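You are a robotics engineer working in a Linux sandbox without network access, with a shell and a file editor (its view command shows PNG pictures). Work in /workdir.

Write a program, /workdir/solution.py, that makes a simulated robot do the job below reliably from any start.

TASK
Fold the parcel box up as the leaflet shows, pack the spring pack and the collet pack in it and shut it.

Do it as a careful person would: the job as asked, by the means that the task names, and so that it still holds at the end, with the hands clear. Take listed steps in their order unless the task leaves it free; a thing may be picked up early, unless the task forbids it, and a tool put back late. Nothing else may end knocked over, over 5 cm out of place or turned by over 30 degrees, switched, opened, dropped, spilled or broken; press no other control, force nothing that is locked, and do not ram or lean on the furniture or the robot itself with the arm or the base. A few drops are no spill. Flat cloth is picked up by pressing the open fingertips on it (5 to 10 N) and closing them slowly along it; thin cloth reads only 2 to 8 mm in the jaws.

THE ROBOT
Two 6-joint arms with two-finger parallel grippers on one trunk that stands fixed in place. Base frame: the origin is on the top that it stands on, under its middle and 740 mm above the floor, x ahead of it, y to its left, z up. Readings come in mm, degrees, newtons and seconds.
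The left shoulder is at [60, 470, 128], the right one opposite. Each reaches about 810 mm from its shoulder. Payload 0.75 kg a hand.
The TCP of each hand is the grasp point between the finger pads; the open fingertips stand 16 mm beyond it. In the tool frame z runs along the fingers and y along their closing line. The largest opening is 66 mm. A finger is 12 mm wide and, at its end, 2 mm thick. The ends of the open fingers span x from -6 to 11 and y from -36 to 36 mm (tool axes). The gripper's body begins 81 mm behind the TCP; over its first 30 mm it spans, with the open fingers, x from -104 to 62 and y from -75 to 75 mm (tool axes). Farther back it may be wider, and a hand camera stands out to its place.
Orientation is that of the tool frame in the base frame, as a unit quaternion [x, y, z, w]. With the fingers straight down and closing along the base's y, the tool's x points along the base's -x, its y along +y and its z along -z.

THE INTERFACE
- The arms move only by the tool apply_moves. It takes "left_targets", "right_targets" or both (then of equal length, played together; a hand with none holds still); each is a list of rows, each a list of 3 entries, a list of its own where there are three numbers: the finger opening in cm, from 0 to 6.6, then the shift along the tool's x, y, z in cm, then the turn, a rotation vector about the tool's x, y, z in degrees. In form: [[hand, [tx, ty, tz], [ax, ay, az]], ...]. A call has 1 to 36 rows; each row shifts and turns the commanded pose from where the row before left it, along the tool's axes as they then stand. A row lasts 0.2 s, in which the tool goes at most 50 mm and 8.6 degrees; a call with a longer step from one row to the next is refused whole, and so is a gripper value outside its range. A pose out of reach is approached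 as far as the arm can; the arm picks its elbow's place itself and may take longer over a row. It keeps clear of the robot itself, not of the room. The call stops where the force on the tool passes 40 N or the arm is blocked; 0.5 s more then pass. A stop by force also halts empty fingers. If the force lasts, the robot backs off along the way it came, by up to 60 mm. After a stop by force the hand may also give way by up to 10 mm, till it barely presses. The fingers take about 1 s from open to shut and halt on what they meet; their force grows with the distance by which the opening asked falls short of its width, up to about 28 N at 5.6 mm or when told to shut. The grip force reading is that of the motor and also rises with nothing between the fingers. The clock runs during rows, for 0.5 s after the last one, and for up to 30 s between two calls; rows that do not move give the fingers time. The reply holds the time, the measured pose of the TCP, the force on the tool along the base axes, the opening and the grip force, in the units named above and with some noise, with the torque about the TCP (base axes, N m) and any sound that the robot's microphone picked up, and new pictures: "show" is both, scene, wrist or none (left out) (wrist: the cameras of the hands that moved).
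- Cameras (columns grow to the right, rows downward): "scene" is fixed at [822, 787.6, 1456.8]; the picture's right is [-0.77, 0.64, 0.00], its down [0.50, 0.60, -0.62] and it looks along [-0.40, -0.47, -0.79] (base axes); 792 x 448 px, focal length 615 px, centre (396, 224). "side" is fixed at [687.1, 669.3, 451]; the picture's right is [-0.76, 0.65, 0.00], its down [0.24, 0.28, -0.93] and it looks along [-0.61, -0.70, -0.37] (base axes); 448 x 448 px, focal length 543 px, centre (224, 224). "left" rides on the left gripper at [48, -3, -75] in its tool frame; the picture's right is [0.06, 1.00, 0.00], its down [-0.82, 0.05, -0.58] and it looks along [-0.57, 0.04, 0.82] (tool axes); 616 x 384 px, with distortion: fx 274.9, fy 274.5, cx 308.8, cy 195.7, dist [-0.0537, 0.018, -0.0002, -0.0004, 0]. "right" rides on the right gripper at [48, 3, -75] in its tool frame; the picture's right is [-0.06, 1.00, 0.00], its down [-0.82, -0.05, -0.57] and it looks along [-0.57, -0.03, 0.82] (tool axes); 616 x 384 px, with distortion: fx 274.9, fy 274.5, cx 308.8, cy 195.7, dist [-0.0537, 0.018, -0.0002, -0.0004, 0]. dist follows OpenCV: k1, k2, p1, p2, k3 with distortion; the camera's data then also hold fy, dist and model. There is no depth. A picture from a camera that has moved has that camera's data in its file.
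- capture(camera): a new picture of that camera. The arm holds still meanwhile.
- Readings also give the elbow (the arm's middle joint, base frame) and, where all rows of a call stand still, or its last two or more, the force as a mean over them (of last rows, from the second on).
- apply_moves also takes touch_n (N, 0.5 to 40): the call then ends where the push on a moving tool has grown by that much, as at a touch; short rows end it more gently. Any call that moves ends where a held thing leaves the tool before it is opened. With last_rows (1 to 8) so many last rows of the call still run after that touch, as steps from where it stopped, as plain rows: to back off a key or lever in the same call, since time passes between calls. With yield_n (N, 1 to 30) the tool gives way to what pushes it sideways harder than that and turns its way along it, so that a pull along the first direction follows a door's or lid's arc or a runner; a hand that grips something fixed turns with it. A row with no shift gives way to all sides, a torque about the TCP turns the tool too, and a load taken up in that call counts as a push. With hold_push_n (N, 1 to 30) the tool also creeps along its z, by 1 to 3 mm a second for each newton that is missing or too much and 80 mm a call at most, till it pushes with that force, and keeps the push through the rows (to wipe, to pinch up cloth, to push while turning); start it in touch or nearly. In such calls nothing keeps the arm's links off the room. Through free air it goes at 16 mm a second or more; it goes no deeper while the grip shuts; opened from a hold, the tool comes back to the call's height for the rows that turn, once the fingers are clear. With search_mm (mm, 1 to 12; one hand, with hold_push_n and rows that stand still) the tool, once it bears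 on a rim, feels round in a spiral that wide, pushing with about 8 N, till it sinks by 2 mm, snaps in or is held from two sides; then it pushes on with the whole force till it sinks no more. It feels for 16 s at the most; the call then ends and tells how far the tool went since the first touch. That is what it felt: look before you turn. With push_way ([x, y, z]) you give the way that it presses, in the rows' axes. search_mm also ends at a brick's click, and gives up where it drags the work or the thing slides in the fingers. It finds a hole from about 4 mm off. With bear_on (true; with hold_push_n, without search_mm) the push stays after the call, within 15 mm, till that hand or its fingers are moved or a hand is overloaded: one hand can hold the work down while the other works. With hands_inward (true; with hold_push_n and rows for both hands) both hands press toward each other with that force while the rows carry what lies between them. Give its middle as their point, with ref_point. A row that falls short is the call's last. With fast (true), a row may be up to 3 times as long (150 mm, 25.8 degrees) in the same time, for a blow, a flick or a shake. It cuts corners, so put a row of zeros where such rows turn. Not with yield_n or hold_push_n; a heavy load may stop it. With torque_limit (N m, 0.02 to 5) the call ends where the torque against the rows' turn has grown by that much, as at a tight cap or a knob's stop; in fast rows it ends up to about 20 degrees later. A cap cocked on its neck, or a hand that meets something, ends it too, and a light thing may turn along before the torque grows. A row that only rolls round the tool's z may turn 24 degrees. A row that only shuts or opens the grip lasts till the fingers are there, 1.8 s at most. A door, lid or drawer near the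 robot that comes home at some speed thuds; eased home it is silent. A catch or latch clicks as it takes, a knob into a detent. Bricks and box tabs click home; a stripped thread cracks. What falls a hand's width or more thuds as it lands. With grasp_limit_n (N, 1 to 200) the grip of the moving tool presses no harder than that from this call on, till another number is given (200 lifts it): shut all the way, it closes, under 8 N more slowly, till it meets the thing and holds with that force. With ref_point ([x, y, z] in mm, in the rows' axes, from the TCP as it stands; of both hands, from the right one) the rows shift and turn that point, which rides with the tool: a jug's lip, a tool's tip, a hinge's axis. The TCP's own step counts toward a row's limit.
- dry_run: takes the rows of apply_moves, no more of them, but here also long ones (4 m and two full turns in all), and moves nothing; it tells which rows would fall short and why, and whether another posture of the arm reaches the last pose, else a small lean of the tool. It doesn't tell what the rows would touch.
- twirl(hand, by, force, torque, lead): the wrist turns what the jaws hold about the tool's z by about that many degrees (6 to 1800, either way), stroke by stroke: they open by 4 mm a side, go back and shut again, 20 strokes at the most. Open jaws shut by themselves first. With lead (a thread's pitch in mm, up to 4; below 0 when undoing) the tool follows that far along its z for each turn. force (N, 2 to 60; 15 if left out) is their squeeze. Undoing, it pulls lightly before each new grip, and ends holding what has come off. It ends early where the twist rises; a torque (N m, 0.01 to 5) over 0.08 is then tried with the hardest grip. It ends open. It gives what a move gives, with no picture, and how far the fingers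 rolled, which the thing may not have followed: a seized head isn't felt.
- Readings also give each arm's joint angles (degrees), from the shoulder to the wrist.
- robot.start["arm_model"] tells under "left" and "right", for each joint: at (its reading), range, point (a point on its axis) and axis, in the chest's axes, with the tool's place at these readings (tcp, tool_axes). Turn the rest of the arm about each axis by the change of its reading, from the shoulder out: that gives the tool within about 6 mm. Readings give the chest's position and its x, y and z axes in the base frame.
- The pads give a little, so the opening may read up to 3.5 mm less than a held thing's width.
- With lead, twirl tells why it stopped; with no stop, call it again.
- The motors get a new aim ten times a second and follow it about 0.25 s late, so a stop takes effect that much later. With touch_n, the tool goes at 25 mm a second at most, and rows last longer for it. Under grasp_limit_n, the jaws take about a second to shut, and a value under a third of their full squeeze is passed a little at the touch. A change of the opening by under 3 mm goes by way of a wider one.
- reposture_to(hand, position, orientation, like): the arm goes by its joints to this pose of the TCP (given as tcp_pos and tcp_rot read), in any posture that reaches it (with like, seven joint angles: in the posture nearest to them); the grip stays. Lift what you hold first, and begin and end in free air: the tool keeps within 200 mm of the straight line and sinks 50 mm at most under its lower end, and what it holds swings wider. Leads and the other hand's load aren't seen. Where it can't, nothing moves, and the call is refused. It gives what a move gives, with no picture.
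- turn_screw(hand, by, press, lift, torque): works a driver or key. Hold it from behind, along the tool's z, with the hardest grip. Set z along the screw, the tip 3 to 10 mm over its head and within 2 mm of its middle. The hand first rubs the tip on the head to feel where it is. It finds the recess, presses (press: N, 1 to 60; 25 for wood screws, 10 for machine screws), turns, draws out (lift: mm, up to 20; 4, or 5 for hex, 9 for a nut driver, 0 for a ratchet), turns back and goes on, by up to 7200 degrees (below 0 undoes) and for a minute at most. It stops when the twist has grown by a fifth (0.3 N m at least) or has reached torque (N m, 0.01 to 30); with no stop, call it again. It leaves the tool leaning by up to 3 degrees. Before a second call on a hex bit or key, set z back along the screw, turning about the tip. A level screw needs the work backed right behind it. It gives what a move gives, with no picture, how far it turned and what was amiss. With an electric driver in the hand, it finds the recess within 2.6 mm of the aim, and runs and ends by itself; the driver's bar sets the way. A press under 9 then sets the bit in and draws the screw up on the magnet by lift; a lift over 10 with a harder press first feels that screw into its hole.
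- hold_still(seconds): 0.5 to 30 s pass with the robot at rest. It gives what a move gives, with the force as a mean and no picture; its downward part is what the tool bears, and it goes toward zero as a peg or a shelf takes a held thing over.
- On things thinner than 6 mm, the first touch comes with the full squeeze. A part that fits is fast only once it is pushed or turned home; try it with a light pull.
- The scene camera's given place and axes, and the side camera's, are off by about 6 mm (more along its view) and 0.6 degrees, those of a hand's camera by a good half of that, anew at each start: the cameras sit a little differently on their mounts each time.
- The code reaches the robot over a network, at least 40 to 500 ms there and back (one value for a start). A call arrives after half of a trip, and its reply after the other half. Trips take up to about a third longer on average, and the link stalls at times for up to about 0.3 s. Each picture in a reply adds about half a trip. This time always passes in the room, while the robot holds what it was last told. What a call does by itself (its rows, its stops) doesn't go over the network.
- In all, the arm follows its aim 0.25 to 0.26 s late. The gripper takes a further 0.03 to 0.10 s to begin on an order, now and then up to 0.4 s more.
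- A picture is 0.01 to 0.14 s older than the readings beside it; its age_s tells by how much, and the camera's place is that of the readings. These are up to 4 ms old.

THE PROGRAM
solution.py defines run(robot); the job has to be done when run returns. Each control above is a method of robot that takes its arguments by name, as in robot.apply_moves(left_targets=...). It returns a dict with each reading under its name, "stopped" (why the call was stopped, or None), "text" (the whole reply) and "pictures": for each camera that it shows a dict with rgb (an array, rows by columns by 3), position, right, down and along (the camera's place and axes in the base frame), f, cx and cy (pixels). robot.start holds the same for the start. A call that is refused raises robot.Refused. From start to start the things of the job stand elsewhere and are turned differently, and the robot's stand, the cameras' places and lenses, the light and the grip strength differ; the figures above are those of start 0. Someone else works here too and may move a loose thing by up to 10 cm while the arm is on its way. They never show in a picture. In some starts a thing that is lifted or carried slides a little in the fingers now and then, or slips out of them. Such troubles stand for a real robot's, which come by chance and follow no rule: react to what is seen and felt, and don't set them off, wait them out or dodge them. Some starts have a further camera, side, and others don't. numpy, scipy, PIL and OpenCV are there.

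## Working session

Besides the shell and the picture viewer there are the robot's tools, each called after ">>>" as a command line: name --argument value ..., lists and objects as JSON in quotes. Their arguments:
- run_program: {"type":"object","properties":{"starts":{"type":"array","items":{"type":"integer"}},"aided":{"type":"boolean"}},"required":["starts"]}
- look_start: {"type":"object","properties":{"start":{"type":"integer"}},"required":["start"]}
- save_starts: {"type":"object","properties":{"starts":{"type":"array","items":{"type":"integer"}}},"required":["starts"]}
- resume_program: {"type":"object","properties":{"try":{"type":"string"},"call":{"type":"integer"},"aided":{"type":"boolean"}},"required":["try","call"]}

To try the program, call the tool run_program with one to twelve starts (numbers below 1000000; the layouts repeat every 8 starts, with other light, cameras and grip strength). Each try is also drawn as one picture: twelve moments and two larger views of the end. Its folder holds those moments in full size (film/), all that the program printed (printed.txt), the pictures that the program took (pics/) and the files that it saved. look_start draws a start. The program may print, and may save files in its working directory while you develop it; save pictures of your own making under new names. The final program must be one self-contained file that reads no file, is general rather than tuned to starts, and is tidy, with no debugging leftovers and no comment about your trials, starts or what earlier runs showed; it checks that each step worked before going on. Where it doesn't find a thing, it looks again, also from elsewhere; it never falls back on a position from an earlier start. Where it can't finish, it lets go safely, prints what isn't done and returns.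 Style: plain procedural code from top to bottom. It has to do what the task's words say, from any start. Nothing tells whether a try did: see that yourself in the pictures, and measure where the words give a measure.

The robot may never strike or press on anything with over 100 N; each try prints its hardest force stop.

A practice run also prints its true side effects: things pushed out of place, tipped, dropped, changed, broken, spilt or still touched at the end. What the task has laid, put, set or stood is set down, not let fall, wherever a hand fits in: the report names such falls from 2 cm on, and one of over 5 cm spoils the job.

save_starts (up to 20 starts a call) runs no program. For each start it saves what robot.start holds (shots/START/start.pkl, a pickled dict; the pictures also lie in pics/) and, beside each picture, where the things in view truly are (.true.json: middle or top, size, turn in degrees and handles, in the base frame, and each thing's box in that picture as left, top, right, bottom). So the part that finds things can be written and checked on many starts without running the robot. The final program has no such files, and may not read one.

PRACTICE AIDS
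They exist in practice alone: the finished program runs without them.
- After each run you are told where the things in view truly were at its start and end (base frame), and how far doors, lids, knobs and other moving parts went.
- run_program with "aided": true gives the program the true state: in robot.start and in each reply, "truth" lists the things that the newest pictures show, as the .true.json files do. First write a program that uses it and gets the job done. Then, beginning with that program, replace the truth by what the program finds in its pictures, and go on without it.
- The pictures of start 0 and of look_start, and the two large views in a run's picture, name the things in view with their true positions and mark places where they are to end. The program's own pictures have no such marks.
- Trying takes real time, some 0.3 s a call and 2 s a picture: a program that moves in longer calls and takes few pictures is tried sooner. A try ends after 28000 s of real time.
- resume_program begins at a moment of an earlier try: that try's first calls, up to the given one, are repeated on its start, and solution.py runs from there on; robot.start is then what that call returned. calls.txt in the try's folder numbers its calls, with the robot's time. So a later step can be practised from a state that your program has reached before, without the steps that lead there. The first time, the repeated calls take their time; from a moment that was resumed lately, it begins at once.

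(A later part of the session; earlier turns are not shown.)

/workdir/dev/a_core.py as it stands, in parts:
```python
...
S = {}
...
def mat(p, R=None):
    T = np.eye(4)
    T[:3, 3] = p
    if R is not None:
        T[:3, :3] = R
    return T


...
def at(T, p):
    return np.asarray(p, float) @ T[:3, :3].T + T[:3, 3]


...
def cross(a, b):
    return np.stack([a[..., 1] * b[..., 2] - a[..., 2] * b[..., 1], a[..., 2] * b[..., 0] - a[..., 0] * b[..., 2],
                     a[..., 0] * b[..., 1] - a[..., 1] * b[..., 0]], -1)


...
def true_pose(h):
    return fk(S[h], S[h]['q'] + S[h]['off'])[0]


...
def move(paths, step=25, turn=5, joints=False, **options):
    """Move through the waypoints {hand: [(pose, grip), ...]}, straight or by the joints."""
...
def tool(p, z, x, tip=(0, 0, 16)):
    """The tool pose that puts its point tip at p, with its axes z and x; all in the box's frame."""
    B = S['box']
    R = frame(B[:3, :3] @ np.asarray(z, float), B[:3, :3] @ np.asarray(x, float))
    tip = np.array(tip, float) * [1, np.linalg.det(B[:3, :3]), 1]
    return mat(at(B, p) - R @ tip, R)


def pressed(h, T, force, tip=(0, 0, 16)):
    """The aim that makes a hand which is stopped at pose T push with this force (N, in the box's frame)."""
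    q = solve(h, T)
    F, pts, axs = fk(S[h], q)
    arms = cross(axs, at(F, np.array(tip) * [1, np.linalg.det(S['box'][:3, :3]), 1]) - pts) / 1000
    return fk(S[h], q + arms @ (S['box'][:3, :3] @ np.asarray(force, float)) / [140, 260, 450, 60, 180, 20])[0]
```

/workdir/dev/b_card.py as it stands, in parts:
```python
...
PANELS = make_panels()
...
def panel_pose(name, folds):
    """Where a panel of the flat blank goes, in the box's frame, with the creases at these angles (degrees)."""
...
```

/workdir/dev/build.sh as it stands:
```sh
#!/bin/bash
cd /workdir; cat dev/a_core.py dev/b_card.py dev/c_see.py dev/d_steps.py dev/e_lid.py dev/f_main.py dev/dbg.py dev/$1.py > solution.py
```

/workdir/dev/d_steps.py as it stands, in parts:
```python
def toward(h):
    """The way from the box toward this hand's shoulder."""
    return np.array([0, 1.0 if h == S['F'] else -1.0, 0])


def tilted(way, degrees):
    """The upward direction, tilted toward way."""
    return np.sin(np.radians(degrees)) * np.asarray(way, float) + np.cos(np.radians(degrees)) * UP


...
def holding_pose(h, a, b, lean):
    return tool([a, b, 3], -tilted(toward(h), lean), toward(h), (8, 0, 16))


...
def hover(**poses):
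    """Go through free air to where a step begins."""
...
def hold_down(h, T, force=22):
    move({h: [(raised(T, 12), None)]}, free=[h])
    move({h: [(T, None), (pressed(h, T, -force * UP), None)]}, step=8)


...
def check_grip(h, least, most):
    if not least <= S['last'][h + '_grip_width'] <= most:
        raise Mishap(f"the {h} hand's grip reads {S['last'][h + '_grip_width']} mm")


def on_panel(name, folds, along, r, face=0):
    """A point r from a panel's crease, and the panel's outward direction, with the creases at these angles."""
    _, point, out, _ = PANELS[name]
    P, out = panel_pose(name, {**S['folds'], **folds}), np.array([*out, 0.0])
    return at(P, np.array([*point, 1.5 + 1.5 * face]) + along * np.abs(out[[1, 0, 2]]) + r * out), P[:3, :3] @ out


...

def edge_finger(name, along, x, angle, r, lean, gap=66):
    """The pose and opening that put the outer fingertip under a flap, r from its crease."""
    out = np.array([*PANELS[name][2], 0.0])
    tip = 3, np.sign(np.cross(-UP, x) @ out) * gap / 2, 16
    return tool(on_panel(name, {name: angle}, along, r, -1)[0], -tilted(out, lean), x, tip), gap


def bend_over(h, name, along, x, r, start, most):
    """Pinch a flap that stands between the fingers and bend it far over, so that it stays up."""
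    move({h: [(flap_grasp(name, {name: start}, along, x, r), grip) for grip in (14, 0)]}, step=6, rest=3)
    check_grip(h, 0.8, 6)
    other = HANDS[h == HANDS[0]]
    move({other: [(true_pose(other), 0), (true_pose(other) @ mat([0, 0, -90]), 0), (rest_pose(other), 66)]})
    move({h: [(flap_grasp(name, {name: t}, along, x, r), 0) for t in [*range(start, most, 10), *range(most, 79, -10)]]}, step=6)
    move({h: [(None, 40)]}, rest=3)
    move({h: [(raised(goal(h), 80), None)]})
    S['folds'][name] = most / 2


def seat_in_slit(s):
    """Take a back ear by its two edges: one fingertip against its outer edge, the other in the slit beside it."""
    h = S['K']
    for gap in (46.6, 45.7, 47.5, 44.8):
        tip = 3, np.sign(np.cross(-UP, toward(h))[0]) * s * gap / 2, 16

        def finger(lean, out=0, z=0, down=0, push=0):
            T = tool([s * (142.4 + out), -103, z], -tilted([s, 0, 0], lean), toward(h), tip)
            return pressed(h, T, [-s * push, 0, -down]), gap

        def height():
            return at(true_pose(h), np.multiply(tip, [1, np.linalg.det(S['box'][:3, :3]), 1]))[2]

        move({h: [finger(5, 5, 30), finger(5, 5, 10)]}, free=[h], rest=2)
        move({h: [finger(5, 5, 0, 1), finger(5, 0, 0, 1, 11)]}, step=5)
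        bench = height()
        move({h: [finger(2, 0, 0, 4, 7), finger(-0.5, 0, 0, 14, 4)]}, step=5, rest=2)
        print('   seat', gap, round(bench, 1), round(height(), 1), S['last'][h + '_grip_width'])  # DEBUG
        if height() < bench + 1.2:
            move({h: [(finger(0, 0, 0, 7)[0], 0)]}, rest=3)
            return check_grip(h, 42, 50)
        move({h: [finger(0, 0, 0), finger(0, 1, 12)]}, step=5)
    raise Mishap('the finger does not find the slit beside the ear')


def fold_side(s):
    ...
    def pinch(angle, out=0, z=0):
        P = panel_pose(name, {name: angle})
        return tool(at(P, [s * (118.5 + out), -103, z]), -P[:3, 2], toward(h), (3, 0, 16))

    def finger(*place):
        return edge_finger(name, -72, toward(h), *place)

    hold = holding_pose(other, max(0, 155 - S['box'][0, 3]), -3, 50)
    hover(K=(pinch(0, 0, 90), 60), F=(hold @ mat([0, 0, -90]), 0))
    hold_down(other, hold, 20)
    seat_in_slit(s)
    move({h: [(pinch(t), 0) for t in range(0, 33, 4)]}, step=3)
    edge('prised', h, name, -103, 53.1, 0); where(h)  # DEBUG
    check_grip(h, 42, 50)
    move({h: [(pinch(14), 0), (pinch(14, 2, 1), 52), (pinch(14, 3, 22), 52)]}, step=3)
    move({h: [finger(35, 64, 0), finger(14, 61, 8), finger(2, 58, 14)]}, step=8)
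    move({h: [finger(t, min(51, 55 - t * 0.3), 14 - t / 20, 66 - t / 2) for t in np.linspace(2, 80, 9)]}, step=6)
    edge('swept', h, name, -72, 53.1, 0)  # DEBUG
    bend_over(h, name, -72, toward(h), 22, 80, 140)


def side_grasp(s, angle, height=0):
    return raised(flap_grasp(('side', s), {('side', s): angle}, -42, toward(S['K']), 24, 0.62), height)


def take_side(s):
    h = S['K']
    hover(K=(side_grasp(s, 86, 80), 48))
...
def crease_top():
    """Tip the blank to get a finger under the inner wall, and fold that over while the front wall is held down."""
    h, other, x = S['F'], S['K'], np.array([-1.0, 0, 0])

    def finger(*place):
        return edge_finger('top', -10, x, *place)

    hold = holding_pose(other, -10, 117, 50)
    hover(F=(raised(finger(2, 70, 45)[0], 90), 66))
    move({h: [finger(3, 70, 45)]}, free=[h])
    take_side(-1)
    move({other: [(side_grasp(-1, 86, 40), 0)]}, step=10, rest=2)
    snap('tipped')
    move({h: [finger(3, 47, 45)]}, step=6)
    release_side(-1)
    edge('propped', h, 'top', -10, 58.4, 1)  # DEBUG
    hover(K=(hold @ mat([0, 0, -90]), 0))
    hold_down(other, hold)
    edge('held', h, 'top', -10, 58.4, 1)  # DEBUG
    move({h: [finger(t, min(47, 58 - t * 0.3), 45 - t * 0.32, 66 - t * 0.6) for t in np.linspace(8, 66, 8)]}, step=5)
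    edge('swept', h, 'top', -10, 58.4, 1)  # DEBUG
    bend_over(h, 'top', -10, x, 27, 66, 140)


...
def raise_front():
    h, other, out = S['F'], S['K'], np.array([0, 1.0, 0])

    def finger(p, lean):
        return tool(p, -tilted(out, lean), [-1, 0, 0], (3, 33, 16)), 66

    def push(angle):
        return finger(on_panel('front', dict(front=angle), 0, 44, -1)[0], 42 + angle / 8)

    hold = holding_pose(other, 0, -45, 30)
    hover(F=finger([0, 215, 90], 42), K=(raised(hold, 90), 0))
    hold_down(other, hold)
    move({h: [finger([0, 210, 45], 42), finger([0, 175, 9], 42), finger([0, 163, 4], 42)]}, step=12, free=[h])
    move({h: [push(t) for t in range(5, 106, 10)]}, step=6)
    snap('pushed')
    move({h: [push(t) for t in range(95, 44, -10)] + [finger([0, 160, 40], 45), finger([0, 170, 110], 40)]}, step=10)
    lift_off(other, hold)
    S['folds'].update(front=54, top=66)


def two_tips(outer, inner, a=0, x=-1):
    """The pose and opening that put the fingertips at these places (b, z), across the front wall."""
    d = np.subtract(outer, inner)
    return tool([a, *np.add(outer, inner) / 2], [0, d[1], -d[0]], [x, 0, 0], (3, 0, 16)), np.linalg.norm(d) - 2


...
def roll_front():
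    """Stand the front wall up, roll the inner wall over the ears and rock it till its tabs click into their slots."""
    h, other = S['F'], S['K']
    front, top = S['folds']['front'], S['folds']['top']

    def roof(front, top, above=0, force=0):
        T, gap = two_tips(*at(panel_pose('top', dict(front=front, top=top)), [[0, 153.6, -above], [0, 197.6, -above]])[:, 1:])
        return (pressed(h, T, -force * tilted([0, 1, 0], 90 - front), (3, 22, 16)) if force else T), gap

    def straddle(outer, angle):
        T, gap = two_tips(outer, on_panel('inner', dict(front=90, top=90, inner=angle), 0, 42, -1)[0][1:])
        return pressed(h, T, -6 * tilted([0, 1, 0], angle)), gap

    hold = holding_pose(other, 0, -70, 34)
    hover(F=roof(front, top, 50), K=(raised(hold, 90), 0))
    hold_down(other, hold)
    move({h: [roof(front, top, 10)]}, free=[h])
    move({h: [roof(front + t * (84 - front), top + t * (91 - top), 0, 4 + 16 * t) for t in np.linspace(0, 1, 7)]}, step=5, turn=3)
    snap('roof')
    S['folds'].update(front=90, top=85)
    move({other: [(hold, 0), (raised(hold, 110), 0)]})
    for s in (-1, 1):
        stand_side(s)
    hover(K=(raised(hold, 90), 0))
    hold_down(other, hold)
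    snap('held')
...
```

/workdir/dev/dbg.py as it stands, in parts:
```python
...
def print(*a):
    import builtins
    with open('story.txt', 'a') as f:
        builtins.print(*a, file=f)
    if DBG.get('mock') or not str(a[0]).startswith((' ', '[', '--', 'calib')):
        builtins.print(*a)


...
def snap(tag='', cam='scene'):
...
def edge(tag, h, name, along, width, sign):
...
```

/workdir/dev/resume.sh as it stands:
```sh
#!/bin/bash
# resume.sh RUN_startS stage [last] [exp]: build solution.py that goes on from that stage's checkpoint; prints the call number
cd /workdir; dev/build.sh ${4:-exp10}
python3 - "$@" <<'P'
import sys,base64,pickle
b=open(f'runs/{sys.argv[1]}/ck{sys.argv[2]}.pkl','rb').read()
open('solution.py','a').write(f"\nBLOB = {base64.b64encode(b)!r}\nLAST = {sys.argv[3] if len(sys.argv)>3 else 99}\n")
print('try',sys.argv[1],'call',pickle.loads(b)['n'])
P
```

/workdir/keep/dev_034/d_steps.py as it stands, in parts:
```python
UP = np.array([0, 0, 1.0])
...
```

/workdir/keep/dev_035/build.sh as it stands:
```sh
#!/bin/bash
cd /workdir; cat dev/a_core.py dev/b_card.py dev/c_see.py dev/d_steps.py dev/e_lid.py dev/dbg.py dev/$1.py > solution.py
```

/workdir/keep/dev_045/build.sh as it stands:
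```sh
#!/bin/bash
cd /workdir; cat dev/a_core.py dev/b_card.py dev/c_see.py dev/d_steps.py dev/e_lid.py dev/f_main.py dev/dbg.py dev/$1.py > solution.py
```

```bash
cd /workdir; python3 - <<'E'
s=open('dev/d_steps.py').read()
s=s.replace('''def edge_finger(name, along, x, angle, r, lean, gap=66):
    """The pose and opening that put the outer fingertip under a flap, r from its crease."""
    out = np.array([*PANELS[name][2], 0.0])
    tip = 3, np.sign(np.cross(-UP, x) @ out) * gap / 2, 16
    return tool(on_panel(name, {name: angle}, along, r, -1)[0], -tilted(out, lean), x, tip), gap
''','''def edge_finger(h, name, along, x, angle, r, lean, gap=66, force=0):
    """The pose and opening that put the outer fingertip under a flap, r from its crease, bearing on it with this force."""
    out = np.array([*PANELS[name][2], 0.0])
    tip = 3, np.sign(np.cross(-UP, x) @ out) * gap / 2, 16
    T = tool(on_panel(name, {name: angle}, along, r, -1)[0], -tilted(out, lean), x, tip)
    return pressed(h, T, force * tilted(-out, angle), tip), gap
''')
s=s.replace("""rest=3)
    check_grip(h, 0.8, 6)
    other =""","""rest=3)
    check_grip(h, 0.8, 12)
    other =""")
s=s.replace("""        def height():
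            return at(true_pose(h), np.multiply(tip, [1, np.linalg.det(S['box'][:3, :3]), 1]))[2]

        move({h: [finger(5, 5, 30), finger(5, 5, 10)]}, free=[h], rest=2)
        move({h: [finger(5, 5, 0, 1), finger(5, 0, 0, 1, 11)]}, step=5)
        bench = height()
        move({h: [finger(2, 0, 0, 4, 7), finger(-0.5, 0, 0, 14, 4)]}, step=5, rest=2)
        print('   seat', gap, round(bench, 1), round(height(), 1), S['last'][h + '_grip_width'])  # DEBUG
        if height() < bench + 1.2:
""","""        def height():
            return at(true_pose(h), np.multiply(tip, [1, np.linalg.det(S['box'][:3, :3]), 1]))[2]

        move({h: [finger(5, 5, 30), finger(5, 5, 10)]}, free=[h], rest=2)
        move({h: [finger(5, 5, 0, 5), finger(5, 5, 0, 5), finger(5, 0, 0, 5, 13)]}, step=5)
        bench, touching = height(), S['last'][h + '_grip_width'] > gap + 0.3
        print('   set', gap, round(bench, 1), S['last'][h + '_grip_width'])  # DEBUG
        move({h: [finger(2, 0, 0, 6, 8), finger(-0.5, 0, 0, 14, 4)]}, step=5, rest=2)
        print('   seat', round(height(), 1), S['last'][h + '_grip_width'])  # DEBUG
        if height() < min(bench + 1.2, 1.9):
""").replace("bench, touching = height(), S['last'][h + '_grip_width'] > gap + 0.3","bench = height()")
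a=s.index("    def finger(*place):\n        return edge_finger(name, -72"); b=s.index('def side_grasp')
s=s[:a]+'''    def finger(*place):
        return edge_finger(h, name, -72, toward(h), *place)

    hold = holding_pose(other, max(0, 155 - S['box'][0, 3]), -3, 50)
    hover(K=(pinch(0, 0, 90), 60), F=(hold @ mat([0, 0, -90]), 0))
    hold_down(other, hold, 20)
    if S['folds'][name] < 14:
        seat_in_slit(s)
        move({h: [(pinch(t), 0) for t in range(0, 41, 4)]}, step=3)
        edge('prised', h, name, -103, 53.1, 0)  # DEBUG
        check_grip(h, 42, 50)
        move({h: [(pinch(18), 0), (pinch(18, 2, 1), 52), (pinch(18, 3, 22), 52)]}, step=3)
    else:
        move({h: [finger(50, 90, 0)]})
    move({h: [finger(35, 66, 0), finger(14, 62, 8)]}, step=8, free=[h])
    move({h: [finger(0, 59, 14, 66, -3), finger(0, 59, 14, 66, -3), finger(0, 43, 14, 66, -3)]}, step=5)
    edge('under', h, name, -72, 53.1, np.sign(np.cross(-UP, toward(h))[0]) * s)  # DEBUG
    move({h: [finger(t, 43 - t / 10, 14 - t / 20, 66 - t / 2, min(7, t / 3)) for t in range(10, 81, 10)]}, step=6)
    edge('swept', h, name, -72, 53.1, 0)  # DEBUG
    bend_over(h, name, -72, toward(h), 22, 80, 140)


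'''+s[b:]
s=s.replace("return edge_finger('top', -10, x, *place)","return edge_finger(h, 'top', -10, x, *place)")
s=s.replace("45 - t * 0.32, 66 - t * 0.6) for t","45 - t * 0.32, 66 - t * 0.6, t / 11) for t")
s=s.replace("for t in range(5, 106, 10)]}, step=6)\n    snap('pushed')\n    move({h: [push(t) for t in range(95, 44, -10)]","for t in range(5, 101, 5)]}, step=6)\n    snap('pushed')\n    move({h: [push(t) for t in range(90, 39, -10)]")
s=s.replace('''        T, gap = two_tips(*at(panel_pose('top', dict(front=front, top=top)), [[0, 153.6, -above], [0, 197.6, -above]])[:, 1:])
        return (pressed(h, T, -force * tilted([0, 1, 0], 90 - front), (3, 22, 16)) if force else T), gap
''','''        inner, slope = at(panel_pose('top', dict(front=front, top=top)), [0, 197.6, 0])[1:], np.radians(max(135, front + top))
        T, gap = two_tips(inner - 44 * np.array([np.cos(slope), np.sin(slope)]), inner)
        return pressed(h, T @ mat([0, 0, -above]), -force * tilted([0, 1, 0], 90 - front), (3, 22, 16)), gap
''')
s=s.replace("front, top = S['folds']['front'], S['folds']['top']","front, top = S['folds']['front'], S['folds']['top'] + S['folds']['inner']")
s=s.replace("4 + 16 * t) for t in np.linspace(0, 1, 7)]","4 + 16 * t * t) for t in np.linspace(0, 1, 9)]")
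open('dev/d_steps.py','w').write(s)
E
dev/build.sh exp10; python3 dev/mock.py 7 | head -24; dev/resume.sh 049_start31 8
```

```text
-- 0 far side 0
   set 46.6 -0.0 66.1
   seat 0.0 66.1
18 fold_side:718 l.big-r.big=6
19 fold_side:721 l.big-r.big=9
21 fold_side:725 l.rail-leaflet=18
-- 1 near side 0
   set 46.6 -0.0 66.1
   seat 0.0 66.1
45 fold_side:718 l.big-r.big=6
46 fold_side:721 l.big-r.big=9
48 fold_side:725 l.rail-mast=19
-- 2 ear 0
70 fold_ear:805 r.big-mast=19
-- 3 ear 0
-- 4 ear 0
-- 5 ear 0
92 fold_ear:802 l.rail-leaflet=12
93 fold_ear:804 l.rail-leaflet=17 l.big-leaflet=17
94 fold_ear:805 l.big-leaflet=18
-- 6 top 0
-- 7 front 0
-- 8 roll 0
138 take_side:740 l.rail-leaflet=13
try 049_start31 call 188
```

```bash
cd /workdir; sed -i "s/\[0, 3\]), -3, 50)/[0, 3]), 3, 50)/" dev/d_steps.py; dev/resume.sh 049_start31 8
```

```text
try 049_start31 call 188
```

>>> resume_program --try "049_start31" --call 188 --aided true

```text
start 31: the program ran to its end; ended at 988 s after 209 calls; force stops 0; side effects: none; picture: runs/050_start31/film.png
truly, at the start (base frame, mm): parcel box middle [158.0, 7.0, 2.0], turned -3.0 degrees; spring pack middle [270.0, -292.0, 9.0], turned -15.0 degrees; parcel box inside top [158.0, 8.0, 3.0], turned -3.0 degrees; collet pack middle [34.0, -340.0, 9.0], turned 22.0 degrees; parcel box lid flap middle [174.0, 361.0, 2.0], turned to 0.0 degrees (shut 90.0, open 0.0); parcel box right lid wing middle [276.0, 246.0, 2.0], turned to 0.0 degrees (shut 90.0, open 0.0); parcel box inner wall middle [150.0, -176.0, 2.0], turned to -0.0 degrees (shut 90.0, open 0.0); parcel box right front ear middle [270.0, -121.0, 2.0], turned to -0.0 degrees (shut 90.0, open 0.0); parcel box lid middle [168.0, 248.0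, 2.0], turned to 0.0 degrees (shut 90.0, open 0.0); parcel box wall top middle [151.0, -146.0, 2.0], turned to -0.0 degrees (shut 90.0, open 0.0); parcel box front wall middle [152.0, -117.0, 2.0], turned to -0.0 degrees (shut 90.0, open 0.0); parcel box right back ear middle [281.0, 124.0, 2.0], turned to 0.0 degrees (shut 90.0, open 0.0)
truly, at the end (base frame, mm): parcel box middle [228.0, -76.0, 2.0], turned 3.0 degrees; spring pack middle [228.0, -41.0, 12.0], turned 2.0 degrees; parcel box inside top [228.0, -74.0, 3.0], turned 3.0 degrees; collet pack middle [34.0, -340.0, 9.0], turned 22.0 degrees; parcel box right lid wing middle [315.0, 162.0, 63.0], turned to 54.3 degrees (shut 90.0, open 0.0); parcel box lid middle [216.0, 158.0, 46.0], turned to -2.2 degrees (shut 90.0, open 0.0); parcel box lid flap middle [211.0, 249.0, 95.0], turned to 62.4 degrees (shut 90.0, open 0.0); parcel box wall top middle [232.0, -169.0, 55.0], turned to 86.9 degrees (shut 90.0, open 0.0); parcel box front wall middle [233.0, -173.0, 28.0], turned to 89.5 degrees (shut 90.0, open 0.0); parcel box left lid wing middle [117.0, 151.0, 63.0], turned to 54.6 degrees (shut 90.0, open 0.0); parcel box inner wall middle [232.0, -165.0, 29.0], turned to 92.3 degrees (shut 90.0, open 0.0); parcel box right front ear middle [295.0, -166.0, 29.0], turned to 89.6 degrees (shut 90.0, open 0.0); parcel box right back ear middle [286.0, 26.0, 29.0], turned to 79.9 degrees (shut 90.0, open 0.0); parcel box left front ear middle [170.0, -172.0, 29.0], turned to 89.6 degrees (shut 90.0, open 0.0); parcel box back wall middle [221.0, 46.0, 10.0], turned to 19.3 degrees (shut 90.0, open 0.0); parcel box left back ear middle [160.0, 19.0, 29.0], turned to 79.9 degrees (shut 90.0, open 0.0)
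truly, parts that move: parcel box lid flap turns from 90 (shut) to 0 (open) degrees: 0 at the start, -9.9 to 118.9 on the way, 62.4 at the end; parcel box right lid wing turns from 90 (shut) to 0 (open) degrees: 0 at the start, 0 to 107.8 on the way, 54.3 at the end; parcel box inner wall turns from 90 (shut) to 0 (open) degrees: -0 at the start, -4.8 to 108.5 on the way, 92.3 at the end; parcel box right front ear turns from 90 (shut) to 0 (open) degrees: -0 at the start, -1.1 to 143.3 on the way, 89.6 at the end; parcel box lid turns from 90 (shut) to 0 (open) degrees: 0 at the start, -2.2 to 13.7 on the way, -2.2 at the end; parcel box wall top turns from 90 (shut) to 0 (open) degrees: -0 at the start, -0.5 to 97.3 on the way, 86.9 at the end; parcel box front wall turns from 90 (shut) to 0 (open) degrees: -0 at the start, -0.1 to 101.5 on the way, 89.5 at the end; parcel box right back ear turns from 90 (shut) to 0 (open) degrees: 0 at the start, -1.2 to 139.6 on the way, 79.9 at the end
STOP stopped in row 13 (right hand): the held thing left the tool; the commanded pose is now the measured one []
STOP stopped in row 5 (right hand): the held thing left the tool; the commanded pose is now the measured one []
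STOP stopped in row 4 (right hand): the held thing left the tool; the commanded pose is now the measured one []
STOP None ["right hand out of reach, approached as far as the arm can: row 2 (row 2: the arm would meet the robot's body; short by 20.0 mm and 1.0 degrees)"]
collet: a pose was out of reach
wings: the left hand cannot reach its place
ASTRAY left (np.float64(6.852568905140575), np.float64(1.1907163977834467))
wings: the left hand cannot reach its place
wings: the left hand cannot reach its place
STUCK wings
```

```bash
cd /workdir; cut -c1-150 runs/050*/story.txt | grep -v '^STOP\|^calib\|slid'
```

```text
-- 8 roll 188
  [6] roof [-0.2 -0.1  0.1]  e++=140 e+-=71 e-+=140 e--=70 front=93 inner=6 s+=76 s-=76 top=74
  [12] side [-0.2 -0.1  0.1]  e++=143 e-+=106 s+=79 s-=92 top=79
      l at[-91.5 -40.4  26.7] off[-4.8 -0.9  0. ] F[ -7.5 -11.2   2.6] g3.5
  [19] side [-0.6 -0.1 -0.3]  e++=92 e-+=95 front=90 inner=3 s+=92 s-=88 top=82
      l at[ 90.6 -42.3  26.4] off[ 3.8 -2.8 -0.3] F[10.4  6.1 -3.5] g3.1
  [25] held [-0.2  0.1 -0. ]  s+=89
  [27] astride [-0.2  0.1 -0. ]  e++=89 e-+=89 front=87 inner=8 top=95
  [30] rolled [-0.2  0.1 -0. ]  inner=58
  [34] pinched [-0.2  0.5 -0. ]  inner=68
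      r at[ 1.5 87.7 15.4] off[-1.5 -5.3  1.4] F[-3.2 -0.9  3.1] g21.9
  [36] rock9 [-0.2  0.5 -0. ]  front=90 inner=108 top=70
      r at[ 1.9 92.8 16.8] off[-1.1 -0.2  2.8] F[ 1.9 -8.8  3.9] g11.0
  [38] rock-7 [-0.2  0.5 -0. ]  inner=101 top=79
      r at[ 2.3 94.6 15.5] off[-0.7  1.6  1.5] F[-2.6  8.8  6.4] g9.1
  [40] rock11 [-0.2  0.5 -0. ] 
      r at[ 2.4 92.4 14.1] off[-0.6 -0.6  0.1] F[  3.3 -13.8   0. ] g12.1
  [42] rock-9 [-0.2  0.5 -0. ]  inner=98 top=83 heard: click, click
      r at[ 2.2 94.7 13.9] off[-0.8  1.7 -0.1] F[-4.1 14.1  2.6] g10.0
[48] t=571 look [215.1  20.5] err[ 0.9 -0.7 -0.4] moved[0. 0. 0.] front:83/90 |
-- 9 back 236
[55] t=591 look [226.8 -64.3] err[ 1.   0.1 -0.6] moved[ 0.8 -1.8  0.3] |
  [60] tipped [ 0.8  9.4 -0. ] tilt29
      r at[  3.  100.4  14.2] off[ 0.  -0.3 -0.5] F[ 4.1 -4.8 -2.6] g8.8
  [68] ears [ 1.1 -0.7 -0.3]  e+-=122 e--=124 flap=19 inner=94 lid=6
  [73] back [ 1.1 -0.3 -0.1]  back=86 e+-=128 e--=128 flap=-9 lid=14
      l at[  2.9 -67.1 255.8] off[-0.  -4.8 -0.2] F[ -7.8 -24.  -11.1] g2.9
[81] t=666 look [234.1 -64. ] err[ 1.   0.1 -0.4] moved[ 7.3 -0.4  0.3] back:25/26 lid:-1/-2 | back=26 e+-=82 e--=82 flap=-0 lid=-2
-- 10 wing 269
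[88] t=685 look [229.7 -64.1] err[ 1.6 -0.8 -0.3] moved[ 1.1 -1.1  0. ] | top=85
  [95] over [-0.4 -0.3 -0.5]  w+=108
      l at[  77.3 -263.3  101.5] off[-1.5  1.4 -1. ] F[ 6.3  2.4 -2.3] g1.9
[101] t=717 look [228.6 -64.6] err[ 0.8  0.4 -0.3] moved[-0.3 -0.7 -0.3] w+:54/54 back:25/26 lid:-1/-2 | w+=54
-- 11 wing 289
  [108] over [-0.3  0.3 -0.2]  w-=108
      l at[ -80.1 -262.3  102.5] off[-1.1  1.3  0.8] F[-3.2 -2.7 -2.5] g2.2
[114] t=749 look [228.4 -64.3] err[ 0.6 -0.2 -0.4] moved[-0.   0.3  0. ] w-:53/55 back:24/23 lid:-2/-1 | back=23 w-=55
-- 12 flap 302
  [122] flap [-0.3 -0.  -0.2]  flap=119 lid=2
      l at[   1.9 -290.5  116.7] off[-1.1  1.1  2. ] F[ -4.5 -12.2   1.5] g1.9
[128] t=786 look [228.4 -64.7] err[ 1.   0.2 -0.4] moved[-0.3 -0.   0. ] flap:58/60 back:24/25 lid:0/-1 | flap=60 lid=-1
-- 13 spring 316
      r at[ 41.3 227.2   2.9] off[ 0.7  0.9 -0.1] F[-2.1  2.1  6.8] g44.2
[139] t=815 look [228.3 -64.4] err[ 0.8 -0.1 -0.3] moved[0. 0. 0.] |
-- 14 collet 328
collet: a pose was out of reach
    in put_pack:1030 move:270 play:229
[154] t=846 look [228.7 -64.4] err[ 1.2 -0.1 -0.4] moved[0. 0. 0.] back:25/25 lid:-0/-1 |
-- 15 wings 344
wings: the left hand cannot reach its place
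    in tuck_wings:1070 move:267
[167] t=880 look [226.9 -63.4] err[  18.6 -104.9   -3. ] moved[-23.3 103.    2.3] back:25/nan lid:-0/-2 | flap=62
ASTRAY left (np.float64(6.852568905140575), np.float64(1.1907163977834467))
[174] t=900 look [225.6 -65.8] err[ 1.5 -1.4 -0.5] moved[-0.9  1.2  0. ] |
wings: the left hand cannot reach its place
    in tuck_wings:1070 move:267
[187] t=934 look [222.9 -77.4] err[ 0.5 -0.7 -0. ] moved[-1.7 11.  -3.3] back:20/21 lid:-1/-2 |
[194] t=953 look [226.2 -66.6] err[ 0.7  0.5 -0. ] moved[ 0.4  0.2 -0.2] |
wings: the left hand cannot reach its place
    in tuck_wings:1070 move:267
[207] t=988 look [225.5 -72.9] err[ 0.4 -0.3 -0.1] moved[-0.4  7.  -2.7] back:20/19 lid:-2/-2 | back=19
STUCK wings
```

```bash
cd /workdir; wc -l dev/*.py; cat dev/build.sh dev/resume.sh
```

```text
   311 dev/a_core.py
    36 dev/b_card.py
   247 dev/c_see.py
    99 dev/core0.py
   295 dev/core1.py
   299 dev/d_steps.py
   146 dev/dbg.py
    62 dev/design.py
   219 dev/e_lid.py
    25 dev/exp1.py
    19 dev/exp10.py
    51 dev/exp11.py
    65 dev/exp12.py
    15 dev/exp13.py
    49 dev/exp14.py
    38 dev/exp2.py
    44 dev/exp3.py
    11 dev/exp4.py
     9 dev/exp5.py
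    38 dev/exp6.py
    15 dev/exp7.py
    17 dev/exp8.py
    24 dev/exp9.py
    29 dev/exp_cal.py
   117 dev/f_main.py
    21 dev/film.py
    61 dev/fit0.py
    70 dev/fit1.py
    16 dev/fit2.py
    32 dev/fit3.py
    44 dev/fit4.py
     6 dev/kin.py
    84 dev/mock.py
    26 dev/scan.py
    23 dev/t_cal.py
    27 dev/t_lib.py
    33 dev/t_model.py
    13 dev/t_ov.py
    16 dev/t_prep.py
    13 dev/t_show.py
    17 dev/t_sights.py
    14 dev/t_tr.py
    23 dev/t_wing.py
    10 dev/t_x.py
    15 dev/trace.py
    28 dev/truthfit.py
    20 dev/util.py
  2892 total
#!/bin/bash
cd /workdir; cat dev/a_core.py dev/b_card.py dev/c_see.py dev/d_steps.py dev/e_lid.py dev/f_main.py dev/dbg.py dev/$1.py > solution.py
#!/bin/bash
# resume.sh RUN_startS stage [last] [exp]: build solution.py that goes on from that stage's checkpoint; prints the call number
cd /workdir; dev/build.sh ${4:-exp10}
python3 - "$@" <<'P'
import sys,base64,pickle
b=open(f'runs/{sys.argv[1]}/ck{sys.argv[2]}.pkl','rb').read()
open('solution.py','a').write(f"\nBLOB = {base64.b64encode(b)!r}\nLAST = {sys.argv[3] if len(sys.argv)>3 else 99}\n")
print('try',sys.argv[1],'call',pickle.loads(b)['n'])
P
```

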